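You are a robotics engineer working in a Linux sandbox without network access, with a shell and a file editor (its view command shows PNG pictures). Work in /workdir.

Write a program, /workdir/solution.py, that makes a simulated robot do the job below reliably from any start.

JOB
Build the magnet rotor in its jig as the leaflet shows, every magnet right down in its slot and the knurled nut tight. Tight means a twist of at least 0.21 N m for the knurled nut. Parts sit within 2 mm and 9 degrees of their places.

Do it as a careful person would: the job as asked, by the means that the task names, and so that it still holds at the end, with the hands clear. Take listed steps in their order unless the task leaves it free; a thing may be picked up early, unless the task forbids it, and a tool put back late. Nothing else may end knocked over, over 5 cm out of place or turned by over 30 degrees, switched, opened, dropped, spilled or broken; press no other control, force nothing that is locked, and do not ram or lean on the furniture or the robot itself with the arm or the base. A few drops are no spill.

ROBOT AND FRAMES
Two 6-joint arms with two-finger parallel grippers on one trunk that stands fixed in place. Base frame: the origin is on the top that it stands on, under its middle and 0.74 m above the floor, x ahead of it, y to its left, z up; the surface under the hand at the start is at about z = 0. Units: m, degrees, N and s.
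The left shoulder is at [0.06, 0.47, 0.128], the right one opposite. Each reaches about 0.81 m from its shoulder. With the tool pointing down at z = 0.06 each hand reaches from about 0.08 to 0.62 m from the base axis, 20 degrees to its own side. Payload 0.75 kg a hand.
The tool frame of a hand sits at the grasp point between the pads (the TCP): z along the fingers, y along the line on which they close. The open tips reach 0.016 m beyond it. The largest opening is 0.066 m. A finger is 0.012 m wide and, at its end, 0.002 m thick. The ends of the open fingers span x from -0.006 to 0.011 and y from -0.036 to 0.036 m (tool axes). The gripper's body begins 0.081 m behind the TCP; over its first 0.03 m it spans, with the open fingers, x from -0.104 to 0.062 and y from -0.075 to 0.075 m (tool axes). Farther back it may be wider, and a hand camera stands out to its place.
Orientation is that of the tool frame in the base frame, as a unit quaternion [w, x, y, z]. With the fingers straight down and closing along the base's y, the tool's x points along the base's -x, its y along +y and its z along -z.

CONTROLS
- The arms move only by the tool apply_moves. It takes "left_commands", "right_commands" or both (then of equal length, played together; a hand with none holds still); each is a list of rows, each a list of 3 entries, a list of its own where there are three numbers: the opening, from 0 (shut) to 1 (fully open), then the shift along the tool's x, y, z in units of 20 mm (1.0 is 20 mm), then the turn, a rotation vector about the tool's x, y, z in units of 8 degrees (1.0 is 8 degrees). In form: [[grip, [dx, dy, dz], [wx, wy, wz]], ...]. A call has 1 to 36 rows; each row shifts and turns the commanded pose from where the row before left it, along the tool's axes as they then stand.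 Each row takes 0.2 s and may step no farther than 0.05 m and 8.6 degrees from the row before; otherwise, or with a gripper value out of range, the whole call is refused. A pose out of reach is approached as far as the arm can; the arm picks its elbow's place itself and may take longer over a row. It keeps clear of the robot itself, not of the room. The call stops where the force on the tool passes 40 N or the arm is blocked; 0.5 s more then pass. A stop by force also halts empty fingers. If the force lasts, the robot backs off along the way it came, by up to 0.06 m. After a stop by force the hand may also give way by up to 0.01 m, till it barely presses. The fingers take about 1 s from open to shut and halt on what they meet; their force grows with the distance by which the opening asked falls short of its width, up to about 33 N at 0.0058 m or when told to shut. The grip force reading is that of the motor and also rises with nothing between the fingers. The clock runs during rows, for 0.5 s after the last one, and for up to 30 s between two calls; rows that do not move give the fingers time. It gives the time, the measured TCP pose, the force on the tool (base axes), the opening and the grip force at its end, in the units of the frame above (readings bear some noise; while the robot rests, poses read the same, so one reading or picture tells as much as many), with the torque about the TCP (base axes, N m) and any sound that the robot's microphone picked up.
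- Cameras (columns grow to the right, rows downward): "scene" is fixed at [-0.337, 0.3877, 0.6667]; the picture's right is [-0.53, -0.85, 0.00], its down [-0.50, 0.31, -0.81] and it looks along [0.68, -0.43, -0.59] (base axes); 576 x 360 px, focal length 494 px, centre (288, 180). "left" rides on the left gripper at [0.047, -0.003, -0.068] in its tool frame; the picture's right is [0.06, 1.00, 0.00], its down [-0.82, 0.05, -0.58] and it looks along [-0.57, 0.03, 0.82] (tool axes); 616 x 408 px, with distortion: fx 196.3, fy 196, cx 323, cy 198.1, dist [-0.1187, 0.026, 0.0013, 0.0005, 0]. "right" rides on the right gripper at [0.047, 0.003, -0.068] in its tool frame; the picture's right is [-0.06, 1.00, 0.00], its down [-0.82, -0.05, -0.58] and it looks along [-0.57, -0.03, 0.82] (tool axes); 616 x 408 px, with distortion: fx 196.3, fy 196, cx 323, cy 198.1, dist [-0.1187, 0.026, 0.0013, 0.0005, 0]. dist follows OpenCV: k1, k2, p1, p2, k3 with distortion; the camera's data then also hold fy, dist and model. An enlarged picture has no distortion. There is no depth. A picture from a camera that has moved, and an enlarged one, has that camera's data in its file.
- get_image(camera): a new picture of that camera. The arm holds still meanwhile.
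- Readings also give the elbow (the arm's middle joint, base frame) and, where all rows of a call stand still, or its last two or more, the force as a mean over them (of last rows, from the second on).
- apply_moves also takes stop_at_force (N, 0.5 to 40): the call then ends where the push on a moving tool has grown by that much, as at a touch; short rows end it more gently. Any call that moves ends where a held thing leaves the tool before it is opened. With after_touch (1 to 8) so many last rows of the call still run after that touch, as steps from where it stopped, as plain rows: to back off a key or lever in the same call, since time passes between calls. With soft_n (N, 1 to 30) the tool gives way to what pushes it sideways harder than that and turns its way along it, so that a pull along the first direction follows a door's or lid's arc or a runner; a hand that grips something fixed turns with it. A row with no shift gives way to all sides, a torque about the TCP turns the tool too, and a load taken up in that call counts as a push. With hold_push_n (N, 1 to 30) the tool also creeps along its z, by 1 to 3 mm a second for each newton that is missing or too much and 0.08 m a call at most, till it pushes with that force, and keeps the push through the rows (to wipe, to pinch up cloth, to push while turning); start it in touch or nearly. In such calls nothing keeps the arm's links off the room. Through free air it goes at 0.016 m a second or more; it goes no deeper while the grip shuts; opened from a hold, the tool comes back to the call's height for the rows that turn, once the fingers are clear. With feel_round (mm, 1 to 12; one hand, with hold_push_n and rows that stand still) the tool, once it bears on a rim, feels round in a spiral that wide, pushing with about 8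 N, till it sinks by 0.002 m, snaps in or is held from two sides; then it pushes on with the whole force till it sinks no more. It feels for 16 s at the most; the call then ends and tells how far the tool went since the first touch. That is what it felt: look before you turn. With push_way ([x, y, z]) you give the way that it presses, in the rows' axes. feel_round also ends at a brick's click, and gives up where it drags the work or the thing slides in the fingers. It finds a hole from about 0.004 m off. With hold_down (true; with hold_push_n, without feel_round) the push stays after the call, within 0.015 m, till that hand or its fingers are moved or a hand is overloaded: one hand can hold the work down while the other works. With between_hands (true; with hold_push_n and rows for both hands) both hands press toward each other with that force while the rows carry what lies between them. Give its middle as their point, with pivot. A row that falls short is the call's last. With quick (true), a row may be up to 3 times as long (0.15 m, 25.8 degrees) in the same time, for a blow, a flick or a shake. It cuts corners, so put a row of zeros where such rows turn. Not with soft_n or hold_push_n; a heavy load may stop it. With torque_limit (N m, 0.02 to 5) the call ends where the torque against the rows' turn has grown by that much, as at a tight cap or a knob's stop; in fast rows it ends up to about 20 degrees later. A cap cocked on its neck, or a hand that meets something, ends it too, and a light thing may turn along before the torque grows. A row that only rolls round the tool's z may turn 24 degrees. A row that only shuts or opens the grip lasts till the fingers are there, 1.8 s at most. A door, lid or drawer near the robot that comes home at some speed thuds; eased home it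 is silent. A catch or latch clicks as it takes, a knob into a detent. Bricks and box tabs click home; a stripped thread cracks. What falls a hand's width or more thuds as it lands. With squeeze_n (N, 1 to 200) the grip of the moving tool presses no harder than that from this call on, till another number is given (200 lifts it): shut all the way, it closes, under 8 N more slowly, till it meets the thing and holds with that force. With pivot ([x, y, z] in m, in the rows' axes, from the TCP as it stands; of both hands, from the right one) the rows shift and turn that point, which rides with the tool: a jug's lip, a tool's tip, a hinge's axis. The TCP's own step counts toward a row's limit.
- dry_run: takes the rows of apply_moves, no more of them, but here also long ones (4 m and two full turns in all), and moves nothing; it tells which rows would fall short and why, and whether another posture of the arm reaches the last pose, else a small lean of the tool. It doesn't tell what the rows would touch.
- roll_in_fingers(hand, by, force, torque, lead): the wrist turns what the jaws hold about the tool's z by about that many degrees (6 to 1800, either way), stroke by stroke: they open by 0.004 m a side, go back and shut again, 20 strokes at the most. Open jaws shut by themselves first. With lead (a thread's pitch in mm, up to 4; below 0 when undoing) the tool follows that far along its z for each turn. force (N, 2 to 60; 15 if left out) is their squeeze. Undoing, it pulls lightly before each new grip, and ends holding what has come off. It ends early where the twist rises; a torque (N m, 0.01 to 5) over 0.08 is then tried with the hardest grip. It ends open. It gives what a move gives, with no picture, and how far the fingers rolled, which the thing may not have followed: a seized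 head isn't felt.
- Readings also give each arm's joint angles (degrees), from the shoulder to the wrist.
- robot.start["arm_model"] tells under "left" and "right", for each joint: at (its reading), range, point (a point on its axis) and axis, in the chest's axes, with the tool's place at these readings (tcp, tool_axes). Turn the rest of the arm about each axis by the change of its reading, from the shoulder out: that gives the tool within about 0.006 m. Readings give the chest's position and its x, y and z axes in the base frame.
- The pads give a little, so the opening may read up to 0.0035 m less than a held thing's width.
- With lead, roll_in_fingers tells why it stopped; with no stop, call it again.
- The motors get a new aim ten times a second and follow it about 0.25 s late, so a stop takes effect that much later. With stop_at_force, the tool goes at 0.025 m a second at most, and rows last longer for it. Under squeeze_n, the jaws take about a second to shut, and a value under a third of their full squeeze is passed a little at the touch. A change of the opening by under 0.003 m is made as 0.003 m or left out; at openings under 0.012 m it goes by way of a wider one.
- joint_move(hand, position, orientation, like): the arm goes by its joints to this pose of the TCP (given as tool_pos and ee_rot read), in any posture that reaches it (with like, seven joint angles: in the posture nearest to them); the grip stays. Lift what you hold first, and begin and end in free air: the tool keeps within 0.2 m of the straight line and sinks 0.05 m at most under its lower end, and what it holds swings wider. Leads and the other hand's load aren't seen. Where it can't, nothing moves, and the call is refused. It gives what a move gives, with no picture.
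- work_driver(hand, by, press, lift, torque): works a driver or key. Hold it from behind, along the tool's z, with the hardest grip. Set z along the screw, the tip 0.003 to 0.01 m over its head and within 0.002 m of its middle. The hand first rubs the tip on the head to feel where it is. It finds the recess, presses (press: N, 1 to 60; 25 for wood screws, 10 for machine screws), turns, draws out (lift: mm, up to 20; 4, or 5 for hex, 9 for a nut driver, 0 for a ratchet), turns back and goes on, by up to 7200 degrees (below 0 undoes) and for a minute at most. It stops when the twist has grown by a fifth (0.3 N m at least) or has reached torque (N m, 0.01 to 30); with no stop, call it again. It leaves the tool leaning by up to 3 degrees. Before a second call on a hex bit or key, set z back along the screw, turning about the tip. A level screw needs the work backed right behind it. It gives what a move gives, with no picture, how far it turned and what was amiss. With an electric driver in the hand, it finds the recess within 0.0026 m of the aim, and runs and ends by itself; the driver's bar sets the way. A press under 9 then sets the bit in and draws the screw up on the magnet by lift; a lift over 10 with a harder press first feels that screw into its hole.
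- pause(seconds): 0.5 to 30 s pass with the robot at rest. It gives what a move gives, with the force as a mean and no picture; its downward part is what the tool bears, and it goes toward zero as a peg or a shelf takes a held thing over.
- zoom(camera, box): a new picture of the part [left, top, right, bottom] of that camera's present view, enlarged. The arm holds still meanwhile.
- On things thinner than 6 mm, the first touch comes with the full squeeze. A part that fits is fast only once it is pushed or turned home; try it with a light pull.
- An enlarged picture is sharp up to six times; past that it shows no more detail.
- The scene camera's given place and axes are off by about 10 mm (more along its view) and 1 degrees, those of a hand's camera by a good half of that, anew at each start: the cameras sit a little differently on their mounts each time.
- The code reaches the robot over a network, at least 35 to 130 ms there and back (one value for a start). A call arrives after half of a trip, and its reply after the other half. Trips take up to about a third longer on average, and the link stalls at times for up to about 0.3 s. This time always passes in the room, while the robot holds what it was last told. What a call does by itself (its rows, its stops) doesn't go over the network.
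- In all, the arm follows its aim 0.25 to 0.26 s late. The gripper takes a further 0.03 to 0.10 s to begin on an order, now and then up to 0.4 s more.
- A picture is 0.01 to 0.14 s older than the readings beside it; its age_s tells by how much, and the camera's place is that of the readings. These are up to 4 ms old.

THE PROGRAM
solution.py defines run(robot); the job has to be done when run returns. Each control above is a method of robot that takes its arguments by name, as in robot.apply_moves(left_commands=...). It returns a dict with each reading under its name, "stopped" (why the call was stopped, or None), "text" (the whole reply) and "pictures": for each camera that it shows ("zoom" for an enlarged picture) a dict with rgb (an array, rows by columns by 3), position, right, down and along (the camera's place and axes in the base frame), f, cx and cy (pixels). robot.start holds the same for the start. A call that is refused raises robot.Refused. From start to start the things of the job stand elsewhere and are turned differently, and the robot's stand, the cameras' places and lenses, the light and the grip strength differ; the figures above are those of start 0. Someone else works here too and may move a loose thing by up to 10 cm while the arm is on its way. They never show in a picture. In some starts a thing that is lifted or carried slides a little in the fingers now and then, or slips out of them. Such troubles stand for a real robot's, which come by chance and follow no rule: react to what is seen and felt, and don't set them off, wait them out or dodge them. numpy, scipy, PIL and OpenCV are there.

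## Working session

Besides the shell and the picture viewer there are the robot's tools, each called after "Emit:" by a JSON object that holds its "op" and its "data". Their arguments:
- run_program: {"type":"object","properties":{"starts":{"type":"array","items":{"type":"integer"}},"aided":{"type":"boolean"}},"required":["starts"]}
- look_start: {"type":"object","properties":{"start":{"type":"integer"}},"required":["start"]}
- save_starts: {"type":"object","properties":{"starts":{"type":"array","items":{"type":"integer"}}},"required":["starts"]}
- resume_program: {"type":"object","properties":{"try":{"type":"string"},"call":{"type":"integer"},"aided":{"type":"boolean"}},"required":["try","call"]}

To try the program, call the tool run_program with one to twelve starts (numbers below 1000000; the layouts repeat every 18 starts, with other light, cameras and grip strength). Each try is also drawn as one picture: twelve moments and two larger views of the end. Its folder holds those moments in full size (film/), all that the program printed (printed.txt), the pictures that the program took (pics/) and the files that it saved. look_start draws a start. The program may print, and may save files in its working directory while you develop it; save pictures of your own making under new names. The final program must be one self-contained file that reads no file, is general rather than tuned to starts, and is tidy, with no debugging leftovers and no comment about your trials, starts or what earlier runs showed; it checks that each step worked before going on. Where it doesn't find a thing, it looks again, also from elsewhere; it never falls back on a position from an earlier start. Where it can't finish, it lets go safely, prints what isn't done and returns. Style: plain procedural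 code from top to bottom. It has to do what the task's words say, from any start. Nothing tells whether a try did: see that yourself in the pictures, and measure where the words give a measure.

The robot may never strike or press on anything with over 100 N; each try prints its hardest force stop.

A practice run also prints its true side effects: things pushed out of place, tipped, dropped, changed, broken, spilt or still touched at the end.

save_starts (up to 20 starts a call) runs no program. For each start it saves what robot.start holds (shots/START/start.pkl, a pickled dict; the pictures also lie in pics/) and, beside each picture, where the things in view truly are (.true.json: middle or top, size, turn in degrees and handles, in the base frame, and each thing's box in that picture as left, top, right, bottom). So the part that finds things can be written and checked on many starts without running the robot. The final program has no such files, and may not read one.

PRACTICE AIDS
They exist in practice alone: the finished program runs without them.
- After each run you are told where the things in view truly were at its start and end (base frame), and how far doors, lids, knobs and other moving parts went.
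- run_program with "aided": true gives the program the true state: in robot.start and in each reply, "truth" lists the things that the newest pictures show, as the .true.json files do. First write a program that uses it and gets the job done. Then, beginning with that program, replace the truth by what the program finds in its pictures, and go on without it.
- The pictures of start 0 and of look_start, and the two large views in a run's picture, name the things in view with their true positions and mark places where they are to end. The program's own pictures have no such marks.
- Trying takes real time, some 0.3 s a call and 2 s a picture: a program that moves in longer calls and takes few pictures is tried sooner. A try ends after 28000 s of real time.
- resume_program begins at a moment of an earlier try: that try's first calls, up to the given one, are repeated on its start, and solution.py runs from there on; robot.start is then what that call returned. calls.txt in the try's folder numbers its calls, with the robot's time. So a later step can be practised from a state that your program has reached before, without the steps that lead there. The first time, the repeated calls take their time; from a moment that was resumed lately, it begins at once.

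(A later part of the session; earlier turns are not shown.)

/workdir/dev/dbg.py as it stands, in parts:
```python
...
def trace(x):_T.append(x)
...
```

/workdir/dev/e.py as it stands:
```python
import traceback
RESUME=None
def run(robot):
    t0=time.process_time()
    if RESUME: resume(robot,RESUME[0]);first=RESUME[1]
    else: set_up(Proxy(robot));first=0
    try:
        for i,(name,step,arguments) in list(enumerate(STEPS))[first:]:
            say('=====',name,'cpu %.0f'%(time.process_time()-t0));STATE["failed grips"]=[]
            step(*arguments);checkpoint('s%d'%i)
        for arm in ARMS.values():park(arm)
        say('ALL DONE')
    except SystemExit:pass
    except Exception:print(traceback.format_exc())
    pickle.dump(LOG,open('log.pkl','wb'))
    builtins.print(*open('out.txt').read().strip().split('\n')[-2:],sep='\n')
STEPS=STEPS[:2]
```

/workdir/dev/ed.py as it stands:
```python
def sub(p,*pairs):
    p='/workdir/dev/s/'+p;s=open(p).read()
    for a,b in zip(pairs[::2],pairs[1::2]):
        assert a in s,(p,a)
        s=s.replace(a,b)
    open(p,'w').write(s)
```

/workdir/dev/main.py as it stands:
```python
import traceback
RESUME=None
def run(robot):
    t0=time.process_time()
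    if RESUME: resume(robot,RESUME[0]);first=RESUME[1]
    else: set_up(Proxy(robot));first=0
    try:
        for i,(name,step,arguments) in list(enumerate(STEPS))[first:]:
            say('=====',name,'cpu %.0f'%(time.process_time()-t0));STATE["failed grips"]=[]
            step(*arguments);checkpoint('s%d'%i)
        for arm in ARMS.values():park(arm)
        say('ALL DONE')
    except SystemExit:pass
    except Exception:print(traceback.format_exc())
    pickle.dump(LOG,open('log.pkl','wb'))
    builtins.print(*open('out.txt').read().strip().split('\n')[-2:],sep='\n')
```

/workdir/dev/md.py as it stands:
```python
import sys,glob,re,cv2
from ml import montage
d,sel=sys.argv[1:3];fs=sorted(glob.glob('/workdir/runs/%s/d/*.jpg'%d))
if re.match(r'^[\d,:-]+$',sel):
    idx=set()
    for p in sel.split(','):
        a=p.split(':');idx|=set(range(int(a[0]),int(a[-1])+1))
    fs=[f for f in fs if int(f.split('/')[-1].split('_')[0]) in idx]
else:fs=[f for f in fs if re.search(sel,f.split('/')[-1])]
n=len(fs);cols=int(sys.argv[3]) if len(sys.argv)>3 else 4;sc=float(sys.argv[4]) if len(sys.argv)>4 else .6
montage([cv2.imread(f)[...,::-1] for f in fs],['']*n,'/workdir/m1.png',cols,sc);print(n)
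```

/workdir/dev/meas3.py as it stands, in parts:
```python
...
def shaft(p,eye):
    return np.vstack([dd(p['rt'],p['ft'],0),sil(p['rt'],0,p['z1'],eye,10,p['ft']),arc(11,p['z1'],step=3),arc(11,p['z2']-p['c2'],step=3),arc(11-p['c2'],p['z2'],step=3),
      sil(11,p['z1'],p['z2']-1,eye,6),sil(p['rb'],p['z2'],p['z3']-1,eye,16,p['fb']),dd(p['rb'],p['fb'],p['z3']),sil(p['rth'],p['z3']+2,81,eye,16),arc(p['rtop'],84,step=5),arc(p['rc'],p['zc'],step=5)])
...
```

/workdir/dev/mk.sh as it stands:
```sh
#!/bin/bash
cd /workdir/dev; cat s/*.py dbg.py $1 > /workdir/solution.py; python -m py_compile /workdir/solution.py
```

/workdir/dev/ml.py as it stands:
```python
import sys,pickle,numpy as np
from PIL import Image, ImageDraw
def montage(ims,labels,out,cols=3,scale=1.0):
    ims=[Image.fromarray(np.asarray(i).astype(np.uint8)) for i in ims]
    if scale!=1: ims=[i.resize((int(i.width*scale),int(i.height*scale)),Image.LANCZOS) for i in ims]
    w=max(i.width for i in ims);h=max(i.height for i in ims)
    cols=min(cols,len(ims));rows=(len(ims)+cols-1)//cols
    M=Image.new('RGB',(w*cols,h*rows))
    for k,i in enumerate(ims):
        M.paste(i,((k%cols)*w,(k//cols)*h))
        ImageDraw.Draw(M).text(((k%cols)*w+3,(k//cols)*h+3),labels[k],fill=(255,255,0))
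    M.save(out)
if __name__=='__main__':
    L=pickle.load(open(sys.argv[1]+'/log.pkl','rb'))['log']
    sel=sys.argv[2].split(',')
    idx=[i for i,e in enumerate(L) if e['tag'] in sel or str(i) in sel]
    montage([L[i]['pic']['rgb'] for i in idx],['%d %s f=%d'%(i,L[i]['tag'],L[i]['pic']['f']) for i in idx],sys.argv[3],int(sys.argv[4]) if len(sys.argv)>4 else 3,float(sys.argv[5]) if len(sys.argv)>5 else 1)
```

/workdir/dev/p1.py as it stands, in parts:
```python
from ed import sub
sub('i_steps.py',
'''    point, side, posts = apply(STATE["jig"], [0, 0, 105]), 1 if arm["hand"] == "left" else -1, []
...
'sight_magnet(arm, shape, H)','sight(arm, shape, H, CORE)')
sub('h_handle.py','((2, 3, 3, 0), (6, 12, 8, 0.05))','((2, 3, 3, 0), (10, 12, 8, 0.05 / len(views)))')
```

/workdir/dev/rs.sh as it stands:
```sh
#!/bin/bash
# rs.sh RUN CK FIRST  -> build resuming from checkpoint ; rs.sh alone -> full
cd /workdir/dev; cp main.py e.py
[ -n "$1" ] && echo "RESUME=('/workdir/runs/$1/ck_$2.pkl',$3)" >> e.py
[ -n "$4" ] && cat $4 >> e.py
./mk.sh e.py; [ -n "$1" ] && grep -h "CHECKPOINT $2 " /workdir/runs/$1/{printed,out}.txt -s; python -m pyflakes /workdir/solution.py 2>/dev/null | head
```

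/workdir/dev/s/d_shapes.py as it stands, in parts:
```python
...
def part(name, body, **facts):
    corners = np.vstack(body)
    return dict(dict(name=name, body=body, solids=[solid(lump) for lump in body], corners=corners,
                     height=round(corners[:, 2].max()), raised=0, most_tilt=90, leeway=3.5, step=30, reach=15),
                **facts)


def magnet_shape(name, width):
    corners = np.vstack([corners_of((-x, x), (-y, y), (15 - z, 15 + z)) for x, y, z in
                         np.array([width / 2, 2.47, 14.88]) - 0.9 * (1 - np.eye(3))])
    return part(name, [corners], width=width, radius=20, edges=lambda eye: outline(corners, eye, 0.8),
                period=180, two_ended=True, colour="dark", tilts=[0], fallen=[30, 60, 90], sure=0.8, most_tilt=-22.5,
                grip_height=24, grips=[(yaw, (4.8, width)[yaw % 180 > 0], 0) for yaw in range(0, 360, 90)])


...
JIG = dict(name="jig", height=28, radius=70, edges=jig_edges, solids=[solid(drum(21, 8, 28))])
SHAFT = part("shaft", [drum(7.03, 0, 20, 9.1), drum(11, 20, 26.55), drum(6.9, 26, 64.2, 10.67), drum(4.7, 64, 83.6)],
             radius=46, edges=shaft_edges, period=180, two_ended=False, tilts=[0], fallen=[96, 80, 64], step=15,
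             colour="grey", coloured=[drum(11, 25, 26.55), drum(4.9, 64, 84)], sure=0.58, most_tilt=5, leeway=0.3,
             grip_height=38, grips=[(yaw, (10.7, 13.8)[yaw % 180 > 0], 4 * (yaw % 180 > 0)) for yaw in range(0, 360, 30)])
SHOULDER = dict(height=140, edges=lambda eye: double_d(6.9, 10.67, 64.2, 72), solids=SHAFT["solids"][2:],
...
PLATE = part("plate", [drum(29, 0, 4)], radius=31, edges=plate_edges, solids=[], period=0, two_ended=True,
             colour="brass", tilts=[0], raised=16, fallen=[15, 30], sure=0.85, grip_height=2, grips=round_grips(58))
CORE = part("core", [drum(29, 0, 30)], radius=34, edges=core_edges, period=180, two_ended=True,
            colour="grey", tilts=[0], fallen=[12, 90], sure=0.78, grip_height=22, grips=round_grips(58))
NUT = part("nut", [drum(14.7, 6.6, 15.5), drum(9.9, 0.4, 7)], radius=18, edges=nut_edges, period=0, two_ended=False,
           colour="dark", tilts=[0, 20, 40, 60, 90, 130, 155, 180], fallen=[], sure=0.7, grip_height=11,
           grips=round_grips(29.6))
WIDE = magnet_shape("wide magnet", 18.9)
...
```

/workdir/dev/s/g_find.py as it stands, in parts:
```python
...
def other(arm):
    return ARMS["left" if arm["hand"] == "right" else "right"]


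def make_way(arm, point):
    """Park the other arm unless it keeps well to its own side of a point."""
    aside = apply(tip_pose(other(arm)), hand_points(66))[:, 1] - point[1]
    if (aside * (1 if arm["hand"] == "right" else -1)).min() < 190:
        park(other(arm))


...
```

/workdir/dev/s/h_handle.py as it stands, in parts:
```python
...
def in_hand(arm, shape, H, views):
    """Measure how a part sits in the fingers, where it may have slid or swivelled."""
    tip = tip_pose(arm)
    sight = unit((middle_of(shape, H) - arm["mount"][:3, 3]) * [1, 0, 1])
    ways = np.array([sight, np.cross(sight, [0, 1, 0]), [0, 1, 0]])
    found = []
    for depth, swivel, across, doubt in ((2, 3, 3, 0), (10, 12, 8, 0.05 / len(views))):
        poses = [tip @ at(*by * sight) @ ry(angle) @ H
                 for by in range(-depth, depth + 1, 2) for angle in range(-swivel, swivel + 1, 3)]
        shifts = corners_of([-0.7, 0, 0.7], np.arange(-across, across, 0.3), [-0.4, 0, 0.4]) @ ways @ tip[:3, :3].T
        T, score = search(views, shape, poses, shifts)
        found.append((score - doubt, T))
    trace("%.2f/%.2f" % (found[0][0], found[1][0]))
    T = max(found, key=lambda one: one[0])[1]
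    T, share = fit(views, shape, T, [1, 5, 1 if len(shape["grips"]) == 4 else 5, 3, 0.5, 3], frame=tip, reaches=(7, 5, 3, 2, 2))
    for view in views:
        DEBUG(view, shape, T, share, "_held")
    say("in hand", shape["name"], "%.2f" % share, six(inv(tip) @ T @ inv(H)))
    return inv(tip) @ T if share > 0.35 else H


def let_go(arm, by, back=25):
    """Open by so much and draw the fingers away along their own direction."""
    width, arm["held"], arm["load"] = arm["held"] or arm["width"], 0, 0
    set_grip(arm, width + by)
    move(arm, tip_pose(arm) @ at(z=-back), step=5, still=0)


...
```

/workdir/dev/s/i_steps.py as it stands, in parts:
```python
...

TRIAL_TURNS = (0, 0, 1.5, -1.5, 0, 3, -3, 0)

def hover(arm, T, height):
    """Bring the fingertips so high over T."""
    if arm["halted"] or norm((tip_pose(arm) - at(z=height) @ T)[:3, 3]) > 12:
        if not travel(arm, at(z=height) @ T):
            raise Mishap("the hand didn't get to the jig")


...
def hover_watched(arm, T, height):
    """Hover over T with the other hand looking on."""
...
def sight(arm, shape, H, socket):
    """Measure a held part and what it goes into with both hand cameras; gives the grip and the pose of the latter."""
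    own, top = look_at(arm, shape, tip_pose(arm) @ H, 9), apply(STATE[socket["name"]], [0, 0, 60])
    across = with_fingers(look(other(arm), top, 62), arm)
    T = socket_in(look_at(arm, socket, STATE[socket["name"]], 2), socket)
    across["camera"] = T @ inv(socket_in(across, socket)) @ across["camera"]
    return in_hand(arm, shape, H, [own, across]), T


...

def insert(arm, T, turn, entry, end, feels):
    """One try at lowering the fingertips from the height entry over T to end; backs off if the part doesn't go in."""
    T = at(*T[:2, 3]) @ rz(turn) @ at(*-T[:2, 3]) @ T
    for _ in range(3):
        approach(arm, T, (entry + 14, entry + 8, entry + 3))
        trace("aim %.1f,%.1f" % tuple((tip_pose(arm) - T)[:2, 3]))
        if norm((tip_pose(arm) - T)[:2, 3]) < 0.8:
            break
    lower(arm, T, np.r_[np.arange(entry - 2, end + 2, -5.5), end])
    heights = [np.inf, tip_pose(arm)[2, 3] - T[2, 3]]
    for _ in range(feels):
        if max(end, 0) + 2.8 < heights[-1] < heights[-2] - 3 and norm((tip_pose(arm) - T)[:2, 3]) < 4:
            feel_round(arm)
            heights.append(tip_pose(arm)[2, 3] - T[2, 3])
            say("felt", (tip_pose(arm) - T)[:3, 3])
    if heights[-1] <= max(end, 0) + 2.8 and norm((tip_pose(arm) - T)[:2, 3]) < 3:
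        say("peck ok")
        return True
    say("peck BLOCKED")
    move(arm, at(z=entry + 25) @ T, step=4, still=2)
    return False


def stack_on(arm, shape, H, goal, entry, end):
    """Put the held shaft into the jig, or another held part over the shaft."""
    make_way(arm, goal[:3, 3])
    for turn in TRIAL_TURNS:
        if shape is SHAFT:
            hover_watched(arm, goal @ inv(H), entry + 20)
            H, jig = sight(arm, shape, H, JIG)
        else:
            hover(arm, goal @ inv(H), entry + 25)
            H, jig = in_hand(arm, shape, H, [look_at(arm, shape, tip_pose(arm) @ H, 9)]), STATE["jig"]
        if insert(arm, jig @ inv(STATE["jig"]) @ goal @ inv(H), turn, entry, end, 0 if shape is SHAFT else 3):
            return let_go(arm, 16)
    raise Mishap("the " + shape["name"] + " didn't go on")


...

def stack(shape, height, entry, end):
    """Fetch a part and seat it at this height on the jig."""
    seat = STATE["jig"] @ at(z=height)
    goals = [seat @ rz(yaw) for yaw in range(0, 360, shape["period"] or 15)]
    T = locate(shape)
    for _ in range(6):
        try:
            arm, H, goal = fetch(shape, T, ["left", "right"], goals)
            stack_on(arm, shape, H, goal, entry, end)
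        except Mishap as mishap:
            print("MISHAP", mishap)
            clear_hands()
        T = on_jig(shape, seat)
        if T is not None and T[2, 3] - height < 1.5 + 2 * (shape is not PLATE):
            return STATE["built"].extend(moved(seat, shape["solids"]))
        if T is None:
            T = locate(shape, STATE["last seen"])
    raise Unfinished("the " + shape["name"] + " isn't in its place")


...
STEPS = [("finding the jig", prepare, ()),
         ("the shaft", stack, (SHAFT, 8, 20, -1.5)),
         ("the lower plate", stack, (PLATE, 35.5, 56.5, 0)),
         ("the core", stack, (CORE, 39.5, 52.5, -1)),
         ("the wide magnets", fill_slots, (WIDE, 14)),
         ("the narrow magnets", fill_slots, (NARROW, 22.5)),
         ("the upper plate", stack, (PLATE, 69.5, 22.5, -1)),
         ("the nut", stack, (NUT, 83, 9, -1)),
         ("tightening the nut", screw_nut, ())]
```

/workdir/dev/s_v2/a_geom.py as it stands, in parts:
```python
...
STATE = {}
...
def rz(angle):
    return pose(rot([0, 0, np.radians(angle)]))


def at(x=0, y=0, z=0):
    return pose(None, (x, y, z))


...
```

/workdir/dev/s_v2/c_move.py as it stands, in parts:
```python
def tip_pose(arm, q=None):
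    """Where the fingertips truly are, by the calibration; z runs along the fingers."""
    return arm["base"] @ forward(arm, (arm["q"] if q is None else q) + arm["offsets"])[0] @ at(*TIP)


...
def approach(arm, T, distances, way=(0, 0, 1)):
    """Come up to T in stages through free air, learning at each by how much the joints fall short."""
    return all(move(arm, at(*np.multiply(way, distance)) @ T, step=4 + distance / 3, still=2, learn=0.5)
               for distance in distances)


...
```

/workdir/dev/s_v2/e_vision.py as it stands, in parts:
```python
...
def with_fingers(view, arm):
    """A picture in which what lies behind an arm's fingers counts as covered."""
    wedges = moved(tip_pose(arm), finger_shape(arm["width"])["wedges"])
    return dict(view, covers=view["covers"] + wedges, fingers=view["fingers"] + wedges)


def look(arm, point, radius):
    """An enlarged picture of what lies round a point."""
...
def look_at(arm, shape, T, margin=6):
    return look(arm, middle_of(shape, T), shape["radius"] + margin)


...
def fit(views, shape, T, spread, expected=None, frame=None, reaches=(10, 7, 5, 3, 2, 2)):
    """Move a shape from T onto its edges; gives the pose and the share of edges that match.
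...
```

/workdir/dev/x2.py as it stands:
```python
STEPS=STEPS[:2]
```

Emit:
{"op": "run_program", "data": {"starts": [216,222,231,217]}}

```text
start 216: the program ran to its end; ended at 278 s after 144 calls; force stops 0; side effects: none; picture: runs/050_start216/film.png
truly, at the start (base frame, m): rotor shaft middle [0.216, -0.08, 0.042], turned -101.0 degrees; brass end plate middle [0.35, 0.309, 0.018], turned -90.0 degrees; brass end plate middle [0.35, 0.221, 0.018], turned -90.0 degrees; slotted rotor core middle [0.436, 0.269, 0.015], turned -115.0 degrees; wide magnet middle [0.343, -0.109, 0.019], turned -90.0 degrees; wide magnet middle [0.343, -0.153, 0.019], turned -90.0 degrees; wide magnet middle [0.343, -0.197, 0.019], turned -90.0 degrees; wide magnet middle [0.343, -0.241, 0.019], turned -90.0 degrees; narrow magnet middle [0.283, -0.109, 0.019], turned -90.0 degrees; narrow magnet middle [0.283, -0.153, 0.019], turned -90.0 degrees; narrow magnet middle [0.283, -0.197, 0.019], turned -90.0 degrees; narrow magnet middle [0.283, -0.241, 0.019], turned -90.0 degrees; knurled nut middle [0.266, 0.314, 0.008], turned 48.0 degrees; leaflet middle [0.552, -0.047, 0.133], turned -74.0 degrees
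truly, at the end (base frame, m): rotor shaft middle [0.285, 0.05, 0.05], turned -91.0 degrees; brass end plate middle [0.35, 0.309, 0.018], turned -90.0 degrees; brass end plate middle [0.35, 0.221, 0.018], turned -90.0 degrees; slotted rotor core middle [0.436, 0.269, 0.015], turned -115.0 degrees; wide magnet middle [0.343, -0.109, 0.019], turned -90.0 degrees; wide magnet middle [0.343, -0.153, 0.019], turned -90.0 degrees; wide magnet middle [0.343, -0.197, 0.019], turned -90.0 degrees; wide magnet middle [0.343, -0.241, 0.019], turned -90.0 degrees; narrow magnet middle [0.283, -0.109, 0.019], turned -90.0 degrees; narrow magnet middle [0.283, -0.153, 0.019], turned -90.0 degrees; narrow magnet middle [0.283, -0.197, 0.019], turned -90.0 degrees; narrow magnet middle [0.283, -0.241, 0.019], turned -90.0 degrees; knurled nut middle [0.266, 0.314, 0.008], turned 48.0 degrees
CHECKPOINT s1 call 143 t 271.4
[144 278s] ALL DONE

start 222: the program ran to its end; ended at 267 s after 157 calls; force stops 0; side effects: none; picture: runs/050_start222/film.png
truly, at the start (base frame, m): rotor shaft middle [0.358, 0.019, 0.042], turned -21.0 degrees; brass end plate middle [0.35, 0.309, 0.018], turned -90.0 degrees; brass end plate middle [0.35, 0.221, 0.018], turned -90.0 degrees; slotted rotor core middle [0.242, 0.447, 0.015], turned -65.0 degrees; wide magnet middle [0.343, -0.109, 0.019], turned -90.0 degrees; wide magnet middle [0.343, -0.153, 0.019], turned -90.0 degrees; wide magnet middle [0.343, -0.197, 0.019], turned -90.0 degrees; wide magnet middle [0.343, -0.241, 0.019], turned -90.0 degrees; narrow magnet middle [0.283, -0.109, 0.019], turned -90.0 degrees; narrow magnet middle [0.283, -0.153, 0.019], turned -90.0 degrees; narrow magnet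 middle [0.283, -0.197, 0.019], turned -90.0 degrees; narrow magnet middle [0.283, -0.241, 0.019], turned -90.0 degrees; knurled nut middle [0.211, 0.156, 0.015], turned 130.0 degrees; leaflet middle [0.607, -0.035, 0.133], turned -94.0 degrees
truly, at the end (base frame, m): rotor shaft middle [0.285, 0.05, 0.05], turned -90.0 degrees; brass end plate middle [0.35, 0.309, 0.018], turned -90.0 degrees; brass end plate middle [0.35, 0.221, 0.018], turned -90.0 degrees; slotted rotor core middle [0.242, 0.447, 0.015], turned -65.0 degrees; wide magnet middle [0.343, -0.109, 0.019], turned -90.0 degrees; wide magnet middle [0.343, -0.153, 0.019], turned -90.0 degrees; wide magnet middle [0.343, -0.197, 0.019], turned -90.0 degrees; wide magnet middle [0.343, -0.241, 0.019], turned -90.0 degrees; narrow magnet middle [0.283, -0.109, 0.019], turned -90.0 degrees; narrow magnet middle [0.283, -0.153, 0.019], turned -90.0 degrees; narrow magnet middle [0.283, -0.197, 0.019], turned -90.0 degrees; narrow magnet middle [0.283, -0.241, 0.019], turned -90.0 degrees; knurled nut middle [0.211, 0.156, 0.015], turned 130.0 degrees
CHECKPOINT s1 call 156 t 261.8
[157 266s] ALL DONE

start 231: the program ran to its end; ended at 336 s after 167 calls; force stops 0; side effects: none; picture: runs/050_start231/film.png
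truly, at the start (base frame, m): rotor shaft middle [0.053, 0.072, 0.042], turned -52.0 degrees; brass end plate middle [0.25, 0.359, 0.018], turned -90.0 degrees; brass end plate middle [0.25, 0.271, 0.018], turned -90.0 degrees; slotted rotor core middle [0.205, 0.483, 0.015], turned 97.0 degrees; wide magnet middle [0.243, -0.059, 0.019], turned -90.0 degrees; wide magnet middle [0.243, -0.103, 0.019], turned -90.0 degrees; wide magnet middle [0.243, -0.147, 0.019], turned -90.0 degrees; wide magnet middle [0.243, -0.191, 0.019], turned -90.0 degrees; narrow magnet middle [0.183, -0.059, 0.019], turned -90.0 degrees; narrow magnet middle [0.183, -0.103, 0.019], turned -90.0 degrees; narrow magnet middle [0.183, -0.147, 0.019], turned -90.0 degrees; narrow magnet middle [0.183, -0.191, 0.019], turned -90.0 degrees; leaflet middle [0.472, 0.18, 0.133], turned -94.0 degrees
truly, at the end (base frame, m): rotor shaft middle [0.185, 0.1, 0.05], turned 90.0 degrees; brass end plate middle [0.25, 0.359, 0.018], turned -90.0 degrees; brass end plate middle [0.25, 0.271, 0.018], turned -90.0 degrees; slotted rotor core middle [0.205, 0.483, 0.015], turned 97.0 degrees; wide magnet middle [0.243, -0.059, 0.019], turned -90.0 degrees; wide magnet middle [0.243, -0.103, 0.019], turned -90.0 degrees; wide magnet middle [0.243, -0.147, 0.019], turned -90.0 degrees; wide magnet middle [0.243, -0.191, 0.019], turned -90.0 degrees; narrow magnet middle [0.183, -0.059, 0.019], turned -90.0 degrees; narrow magnet middle [0.183, -0.103, 0.019], turned -90.0 degrees; narrow magnet middle [0.183, -0.147, 0.019], turned -90.0 degrees; narrow magnet middle [0.183, -0.191, 0.019], turned -90.0 degrees; knurled nut middle [0.111, 0.131, 0.008], turned 97.0 degrees; leaflet middle [0.472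, 0.18, 0.133], turned -94.0 degrees
CHECKPOINT s1 call 166 t 328.8
[167 336s] ALL DONE

start 217: the program ran to its end; ended at 327 s after 185 calls; force stops 0; side effects: none; picture: runs/050_start217/film.png
truly, at the start (base frame, m): rotor shaft middle [0.304, 0.038, 0.042], turned -134.0 degrees; brass end plate middle [0.3, 0.309, 0.018], turned -90.0 degrees; brass end plate middle [0.3, 0.221, 0.018], turned -90.0 degrees; slotted rotor core middle [0.29, 0.423, 0.015], turned 171.0 degrees; wide magnet middle [0.293, -0.109, 0.019], turned -90.0 degrees; wide magnet middle [0.293, -0.153, 0.019], turned -90.0 degrees; wide magnet middle [0.293, -0.197, 0.019], turned -90.0 degrees; wide magnet middle [0.293, -0.241, 0.019], turned -90.0 degrees; narrow magnet middle [0.233, -0.109, 0.019], turned -90.0 degrees; narrow magnet middle [0.233, -0.153, 0.019], turned -90.0 degrees; narrow magnet middle [0.233, -0.197, 0.019], turned -90.0 degrees; narrow magnet middle [0.233, -0.241, 0.019], turned -90.0 degrees; knurled nut middle [0.148, 0.067, 0.008], turned -131.0 degrees; leaflet middle [0.482, 0.055, 0.133], turned -102.0 degrees
truly, at the end (base frame, m): rotor shaft middle [0.235, 0.05, 0.05], turned 90.0 degrees; brass end plate middle [0.3, 0.309, 0.018], turned -90.0 degrees; brass end plate middle [0.3, 0.221, 0.018], turned -90.0 degrees; slotted rotor core middle [0.29, 0.423, 0.015], turned 171.0 degrees; wide magnet middle [0.293, -0.109, 0.019], turned -90.0 degrees; wide magnet middle [0.293, -0.153, 0.019], turned -90.0 degrees; wide magnet middle [0.293, -0.197, 0.019], turned -90.0 degrees; wide magnet middle [0.293, -0.241, 0.019], turned -90.0 degrees; narrow magnet middle [0.233, -0.109, 0.019], turned -90.0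 degrees; narrow magnet middle [0.233, -0.153, 0.019], turned -90.0 degrees; narrow magnet middle [0.233, -0.197, 0.019], turned -90.0 degrees; narrow magnet middle [0.233, -0.241, 0.019], turned -90.0 degrees; knurled nut middle [0.148, 0.067, 0.008], turned -131.0 degrees
CHECKPOINT s1 call 184 t 319.2
[185 326s] ALL DONE
```

```bash
cd /workdir; for s in 216 222 231 217; do echo == $s; tail -n +7 runs/050_start$s/out.txt | cut -c1-200; done; cd dev; python md.py 050_start217 'held|c1[2-9][0-9]_jig' 4 0.7
```

```text
== 216
[104 200s] confirm shaft [213.72 -82.19  42.72] tilt 0 score 0.93 share 0.78
[104 200s] plan shaft left True cost 1.0 w 10.7 [-13.11 -10.97 -99.43 213.59 -82.96  35.10] [-11.71 -11.81 -88.92 281.26  47.89  43.10]
[116 224s] shut [  0.58  -0.60   1.59] w 9.8
[117 226s] post [-128.05 -46.61 -81.58 141.66 -66.37 207.45]
     socket 0.95 -0.0,0.2,-0.1,0.2 socket 0.99 -0.1,-0.7,0.3,2.0 0.51/0.48
[124 238s] in hand shaft 0.79 [ -0.63  -0.12  -0.90  -0.04   0.09  -0.12]
     aim -0.9,-1.3 aim -0.0,-0.1 18:0.0,-0.1,-0.3 12:0.4,-0.2,-1.7 7:0.1,0.2,-0.5 2:0.5,-0.0,-0.0 -2:0.3,0.1,2.0
[135 252s] peck ok
     z -0.5
[143 271s] on jig shaft score 0.56 share 0.87 [  0.03   0.07 178.06   0.14  -0.26  -0.08]
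CHECKPOINT s1 call 143 t 271.4
[144 278s] ALL DONE
== 222
[104 185s] confirm shaft [364.20  21.01  41.30] tilt 0 score 0.90 share 0.85
[104 185s] plan shaft left True cost 1.4 w 10.7 [ -3.70 -19.79 -20.99 365.16  20.64  35.18] [-15.66 -15.71 -88.84 290.86  51.39  43.18]
[118 204s] shut [  1.54   0.71   0.99] w 9.9
[119 205s] post [-128.05 -46.61 -81.58 149.68 -67.48 216.86]
     socket 0.93 -0.0,0.0,0.2,-0.0 socket 0.96 -0.7,-0.6,2.0,2.5 0.47/0.44
[126 218s] in hand shaft 0.86 [  1.02   0.53  -0.43   2.17  -0.05   1.56]
     aim -0.0,0.2 18:0.7,-0.8,1.0 12:0.7,-1.3,1.8 7:0.5,-1.0,2.5 2:0.2,-1.2,5.9
[133 228s] peck BLOCKED
     socket 0.95 -0.0,-0.2,-0.1,-0.2 socket 0.98 -0.7,-0.8,1.9,2.8 0.47/0.44
[137 231s] in hand shaft 0.90 [ -0.54  -0.87   0.72   0.06  -0.01  -0.50]
     aim 1.3,0.4 aim 0.6,-0.0 18:0.2,-0.4,0.2 12:0.5,-0.1,0.6 7:0.4,-0.4,-0.3 2:0.2,-0.4,0.4 -2:0.3,-0.4,1.9
[148 245s] peck ok
     z -0.5
[156 262s] on jig shaft score 0.58 share 0.83 [ -0.04  -0.10   1.60   0.42  -0.11  -0.04]
CHECKPOINT s1 call 156 t 261.8
[157 266s] ALL DONE
== 231
[102 196s] confirm shaft [ 55.39  71.88  41.44] tilt 0 score 0.84 share 0.82
[102 196s] turning place 59.645823991685965 [  0.00   0.00 -30.00  90.00 100.00   0.00]
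[102 196s] plan shaft left False cost 10.7 w 13.8 [ -9.89  28.87  36.98  54.20  70.96  35.40] [  7.85  29.31 -29.31  88.70 100.75  35.40]
[114 227s] shut [ -1.09  -0.07   0.34] w 12.7
     0.68/0.63
[119 237s] in hand shaft 0.81 [  0.90   0.05  -1.72  -0.59  -0.11  -1.05]
     2:0.3,-0.4,-1.4 -2:0.2,-0.4,1.6 -4:0.2,-0.4,3.9
[131 258s] confirm shaft [ 89.89  99.81  42.16] tilt 0 score 0.87 share 0.85
[131 258s] plan shaft left True cost 0.8 w 10.7 [ -1.89   4.76  43.07  89.70  99.63  35.01] [  3.92   3.93 -89.75 186.65 101.23  43.01]
[142 280s] shut [  0.50  -0.83  -0.49] w 9.7
[143 282s] post [-112.86 -65.16 -71.90  96.12 -57.13 199.94]
     socket 0.98 -0.0,-0.0,-0.0,0.2 socket 0.93 0.2,1.4,-3.3,-1.0 0.39/0.37
[150 298s] in hand shaft 0.76 [ -0.32  -0.72   0.06   0.68   0.01  -1.20]
     aim -0.7,-0.2 18:0.1,-0.7,0.3 12:-0.0,-0.2,-0.3 7:0.3,-0.5,0.1 2:-0.1,-0.4,0.3 -2:0.1,-0.4,2.1
[158 309s] peck ok
     z -0.5
[166 329s] on jig shaft score 0.46 share 0.81 [ -0.25  -0.26  -0.19   0.62  -0.39   0.21]
CHECKPOINT s1 call 166 t 328.8
[167 336s] ALL DONE
== 217
[104 192s] confirm shaft [304.57  41.29  41.94] tilt 0 score 0.92 share 0.66
[104 192s] plan shaft left True cost 1.9 w 10.7 [ 10.04 -23.63  45.29 305.45  42.21  35.28] [-19.47 -19.68 -87.84 235.40  49.96  43.28]
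[115 208s] shut [  0.28  -0.29   0.88] w 9.9
[116 210s] post [-120.67 -56.27 -76.88 116.14 -88.50 205.09]
     socket 0.97 0.1,-0.6,0.9,1.0 socket 0.97 -0.2,-0.0,-0.5,1.1 0.52/0.50
[123 225s] in hand shaft 0.75 [ -0.15   0.20   1.27   0.31  -0.05  -2.69]
     aim -0.6,-0.3 18:-0.1,-0.9,2.5 12:0.1,-2.1,3.1 7:0.0,-2.6,7.5
[129 234s] peck BLOCKED
[130 237s] post [-120.67 -56.27 -76.88 116.14 -88.50 205.09]
     socket 0.98 0.1,-0.9,0.8,0.7 socket 0.99 -0.2,-0.4,0.2,1.9 0.50/0.48
[135 249s] in hand shaft 0.79 [  0.11   3.56  -1.67   0.78   0.13  -0.97]
     aim 0.8,0.3 aim -0.4,0.5 18:0.3,-0.3,1.7 12:0.7,-2.2,7.3
[143 261s] peck BLOCKED
     socket 0.99 0.1,-1.1,0.8,0.7 socket 0.97 -0.1,-0.7,-0.4,1.5 0.52/0.49
[147 263s] in hand shaft 0.75 [  0.29   4.09  -0.09   0.65  -0.06  -0.13]
     aim 0.1,0.2 18:0.2,-0.0,1.5 12:0.5,-1.5,6.7
[152 271s] peck BLOCKED
     socket 1.00 0.1,-1.5,1.0,0.4 socket 0.97 -0.1,-0.5,-0.4,1.4 0.52/0.50
[156 274s] in hand shaft 0.74 [  0.57   3.04   0.68  -0.05  -0.26  -0.56]
     aim -0.6,-0.6 aim 0.1,-0.1 18:-0.2,-0.2,2.1 12:-0.5,-2.1,7.5
[164 285s] peck BLOCKED
     socket 0.99 0.1,-1.4,1.1,0.4 socket 0.96 -0.2,-0.3,-0.3,1.2 0.48/0.46
[168 288s] in hand shaft 0.77 [ -0.29   3.49  -0.19   0.52   0.07  -0.11]
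     aim -0.4,-0.0 18:-0.0,-0.5,2.0 12:-0.6,-0.1,-0.8 7:-0.4,-0.3,-0.6 2:-0.6,-0.1,-0.6 -2:-0.5,-0.5,2.3
[176 299s] peck ok
     z -1.0
[184 319s] on jig shaft score 0.52 share 0.89 [  0.27   0.17 -179.81   0.15  -0.10  -0.46]
CHECKPOINT s1 call 184 t 319.2
[185 326s] ALL DONE
20
```

View /workdir/m1.png

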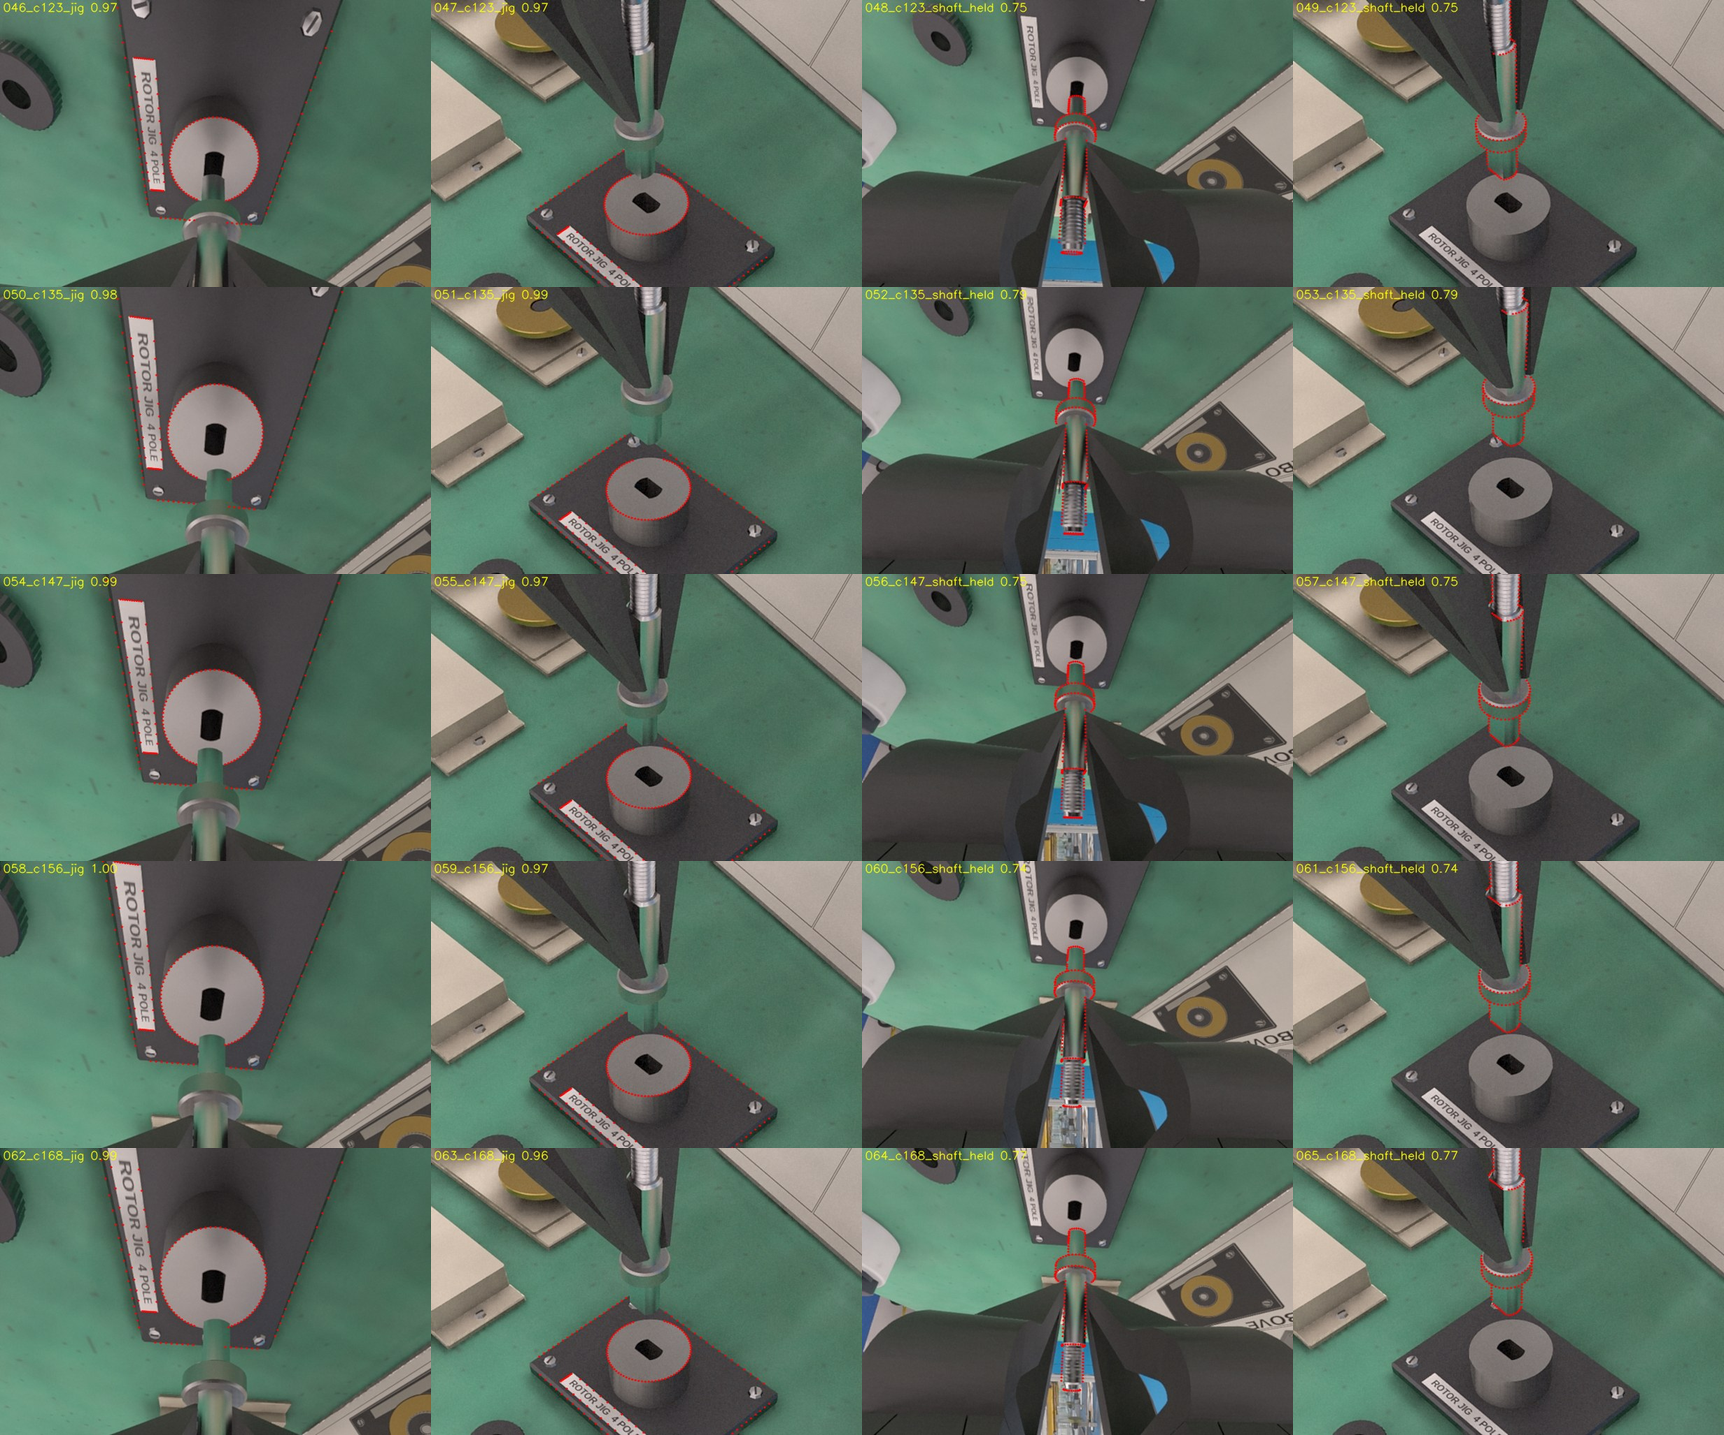

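```bash
cd /workdir/dev; cat > p2.py <<'E'
from ed import sub
sub('i_steps.py',
'TRIAL_TURNS = (0, 0, 1.5, -1.5, 0, 3, -3, 0)','TRIALS = (0, 0, 1.5, -1.5, 0, 3, -3, 0)',
'[0, 0, 60])\n    across = with_fingers(look(other(arm), top, 62), arm)','[0, 0, 68])\n    across = with_fingers(look(other(arm), top, 66), arm)',
'''def insert(arm, T, turn, entry, end, feels):
    """One try at lowering the fingertips from the height entry over T to end; backs off if the part doesn't go in."""
    T = at(*T[:2, 3]) @ rz(turn) @ at(*-T[:2, 3]) @ T
    for _ in range(3):
        approach(arm, T, (entry + 14, entry + 8, entry + 3))
        trace("aim %.1f,%.1f" % tuple((tip_pose(arm) - T)[:2, 3]))
        if norm((tip_pose(arm) - T)[:2, 3]) < 0.8:
            break
''','''def insert(arm, T, entry, end, enough, feels=3):
    """One try at lowering the fingertips from the height entry over T to end; backs off unless they get low enough."""
    for tolerance in (0.5, 0.6, 0.7, 0.8):
        approach(arm, T, (entry + 14, entry + 8, entry + 3))
        trace("aim %.1f,%.1f" % tuple((tip_pose(arm) - T)[:2, 3]))
        if norm((tip_pose(arm) - T)[:2, 3]) < tolerance:
            break
''',
'if max(end, 0) + 2.8 < heights[-1] < heights[-2] - 3 and','if enough < heights[-1] < heights[-2] - 3 and',
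'if heights[-1] <= max(end, 0) + 2.8 and','if heights[-1] <= enough and',
'''def stack_on(arm, shape, H, goal, entry, end):
    """Put the held shaft into the jig, or another held part over the shaft."""
    make_way(arm, goal[:3, 3])
    for turn in TRIAL_TURNS:
        if shape is SHAFT:
            hover_watched(arm, goal @ inv(H), entry + 20)
            H, jig = sight(arm, shape, H, JIG)
        else:
            hover(arm, goal @ inv(H), entry + 25)
            H, jig = in_hand(arm, shape, H, [look_at(arm, shape, tip_pose(arm) @ H, 9)]), STATE["jig"]
        if insert(arm, jig @ inv(STATE["jig"]) @ goal @ inv(H), turn, entry, end, 0 if shape is SHAFT else 3):
            return let_go(arm, 16)
''','''def stack_on(arm, shape, H, goal, entry):
    """Put the held shaft into the jig, or another held part over the shaft."""
    make_way(arm, goal[:3, 3])
    for trial in TRIALS:
        if shape is SHAFT:
            hover_watched(arm, goal @ inv(H), entry + 20)
            H, jig = sight(arm, shape, H, JIG)
            done = insert(arm, jig @ inv(STATE["jig"]) @ goal @ inv(H) @ at(-trial / 2), entry, -1.5, 12, 0)
        else:
            hover(arm, goal @ inv(H), entry + 25)
            H = in_hand(arm, shape, H, [look_at(arm, shape, tip_pose(arm) @ H, 9)])
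            done = insert(arm, goal @ rz(trial) @ inv(H), entry, -0.8, 2.8)
        if done:
            return let_go(arm, 16)
''',
'def stack(shape, height, entry, end):','def stack(shape, height, entry):',
'stack_on(arm, shape, H, goal, entry, end)','stack_on(arm, shape, H, goal, entry)',
'''    for turn in TRIAL_TURNS:
        hover_watched(arm, STATE["core"] @ slot @ inv(H), 85)
        H, core = sight(arm, shape, H, CORE)
        T, beside_shaft = core @ slot @ inv(H), shape is WIDE and arm["held"] < 6
        if insert(arm, T, turn, 30, (81 if beside_shaft else 75) - T[2, 3], 3):
''','''    for trial in TRIALS:
        hover_watched(arm, STATE["core"] @ slot @ inv(H), 85)
        H, core = sight(arm, shape, H, CORE)
        T, beside_shaft = core @ slot @ rz(trial) @ inv(H), shape is WIDE and arm["held"] < 6
        end = (81 if beside_shaft else 75) - T[2, 3]
        if insert(arm, T, 30, end, end + 2.8):
''',
'(SHAFT, 8, 20, -1.5)','(SHAFT, 8, 20)','(PLATE, 35.5, 56.5, 0)','(PLATE, 35.5, 56.5)','(CORE, 39.5, 52.5, -1)','(CORE, 39.5, 52.5)',
'(PLATE, 69.5, 22.5, -1)','(PLATE, 69.5, 22.5)','(NUT, 83, 9, -1)','(NUT, 83, 9)')
sub('h_handle.py','''    T, share = fit(views, shape, T, [1, 5, 1 if len(shape["grips"]) == 4 else 5, 3, 0.5, 3], frame=tip, reaches=(7, 5, 3, 2, 2))''',
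'''    T, share = fit(views, shape, T, shape["play"] + [3, 0.5, 3], frame=tip, reaches=(7, 5, 3, 2, 2))''')
sub('d_shapes.py','''height=round(corners[:, 2].max()), raised=0, most_tilt=90, leeway=3.5, step=30, reach=15),
                **facts)''','''height=round(corners[:, 2].max()), raised=0, most_tilt=90, leeway=3.5, play=[1, 5, 5],
                     step=30, reach=15), **facts)''',
'''                grip_height=24, grips=''','''                play=[1, 5, 1], grip_height=24,
                grips=''',
'''             grip_height=38, grips=''','''             play=[0.4, 5, 0.15], grip_height=38,
             grips=''')
E
python p2.py; ./rs.sh "" "" "" x2.py; grep -n "beside_shaft else" -B3 -A3 s/i_steps.py
```

```text
185-        hover_watched(arm, STATE["core"] @ slot @ inv(H), 85)
186-        H, core = sight(arm, shape, H, CORE)
187-        T, beside_shaft = core @ slot @ rz(trial) @ inv(H), shape is WIDE and arm["held"] < 6
188:        end = (81 if beside_shaft else 75) - T[2, 3]
189-        if insert(arm, T, 30, end, end + 2.8):
190-            break
191-    else:
```

```bash
cd /workdir/dev; ./rs.sh
```

```text
(no output)
```

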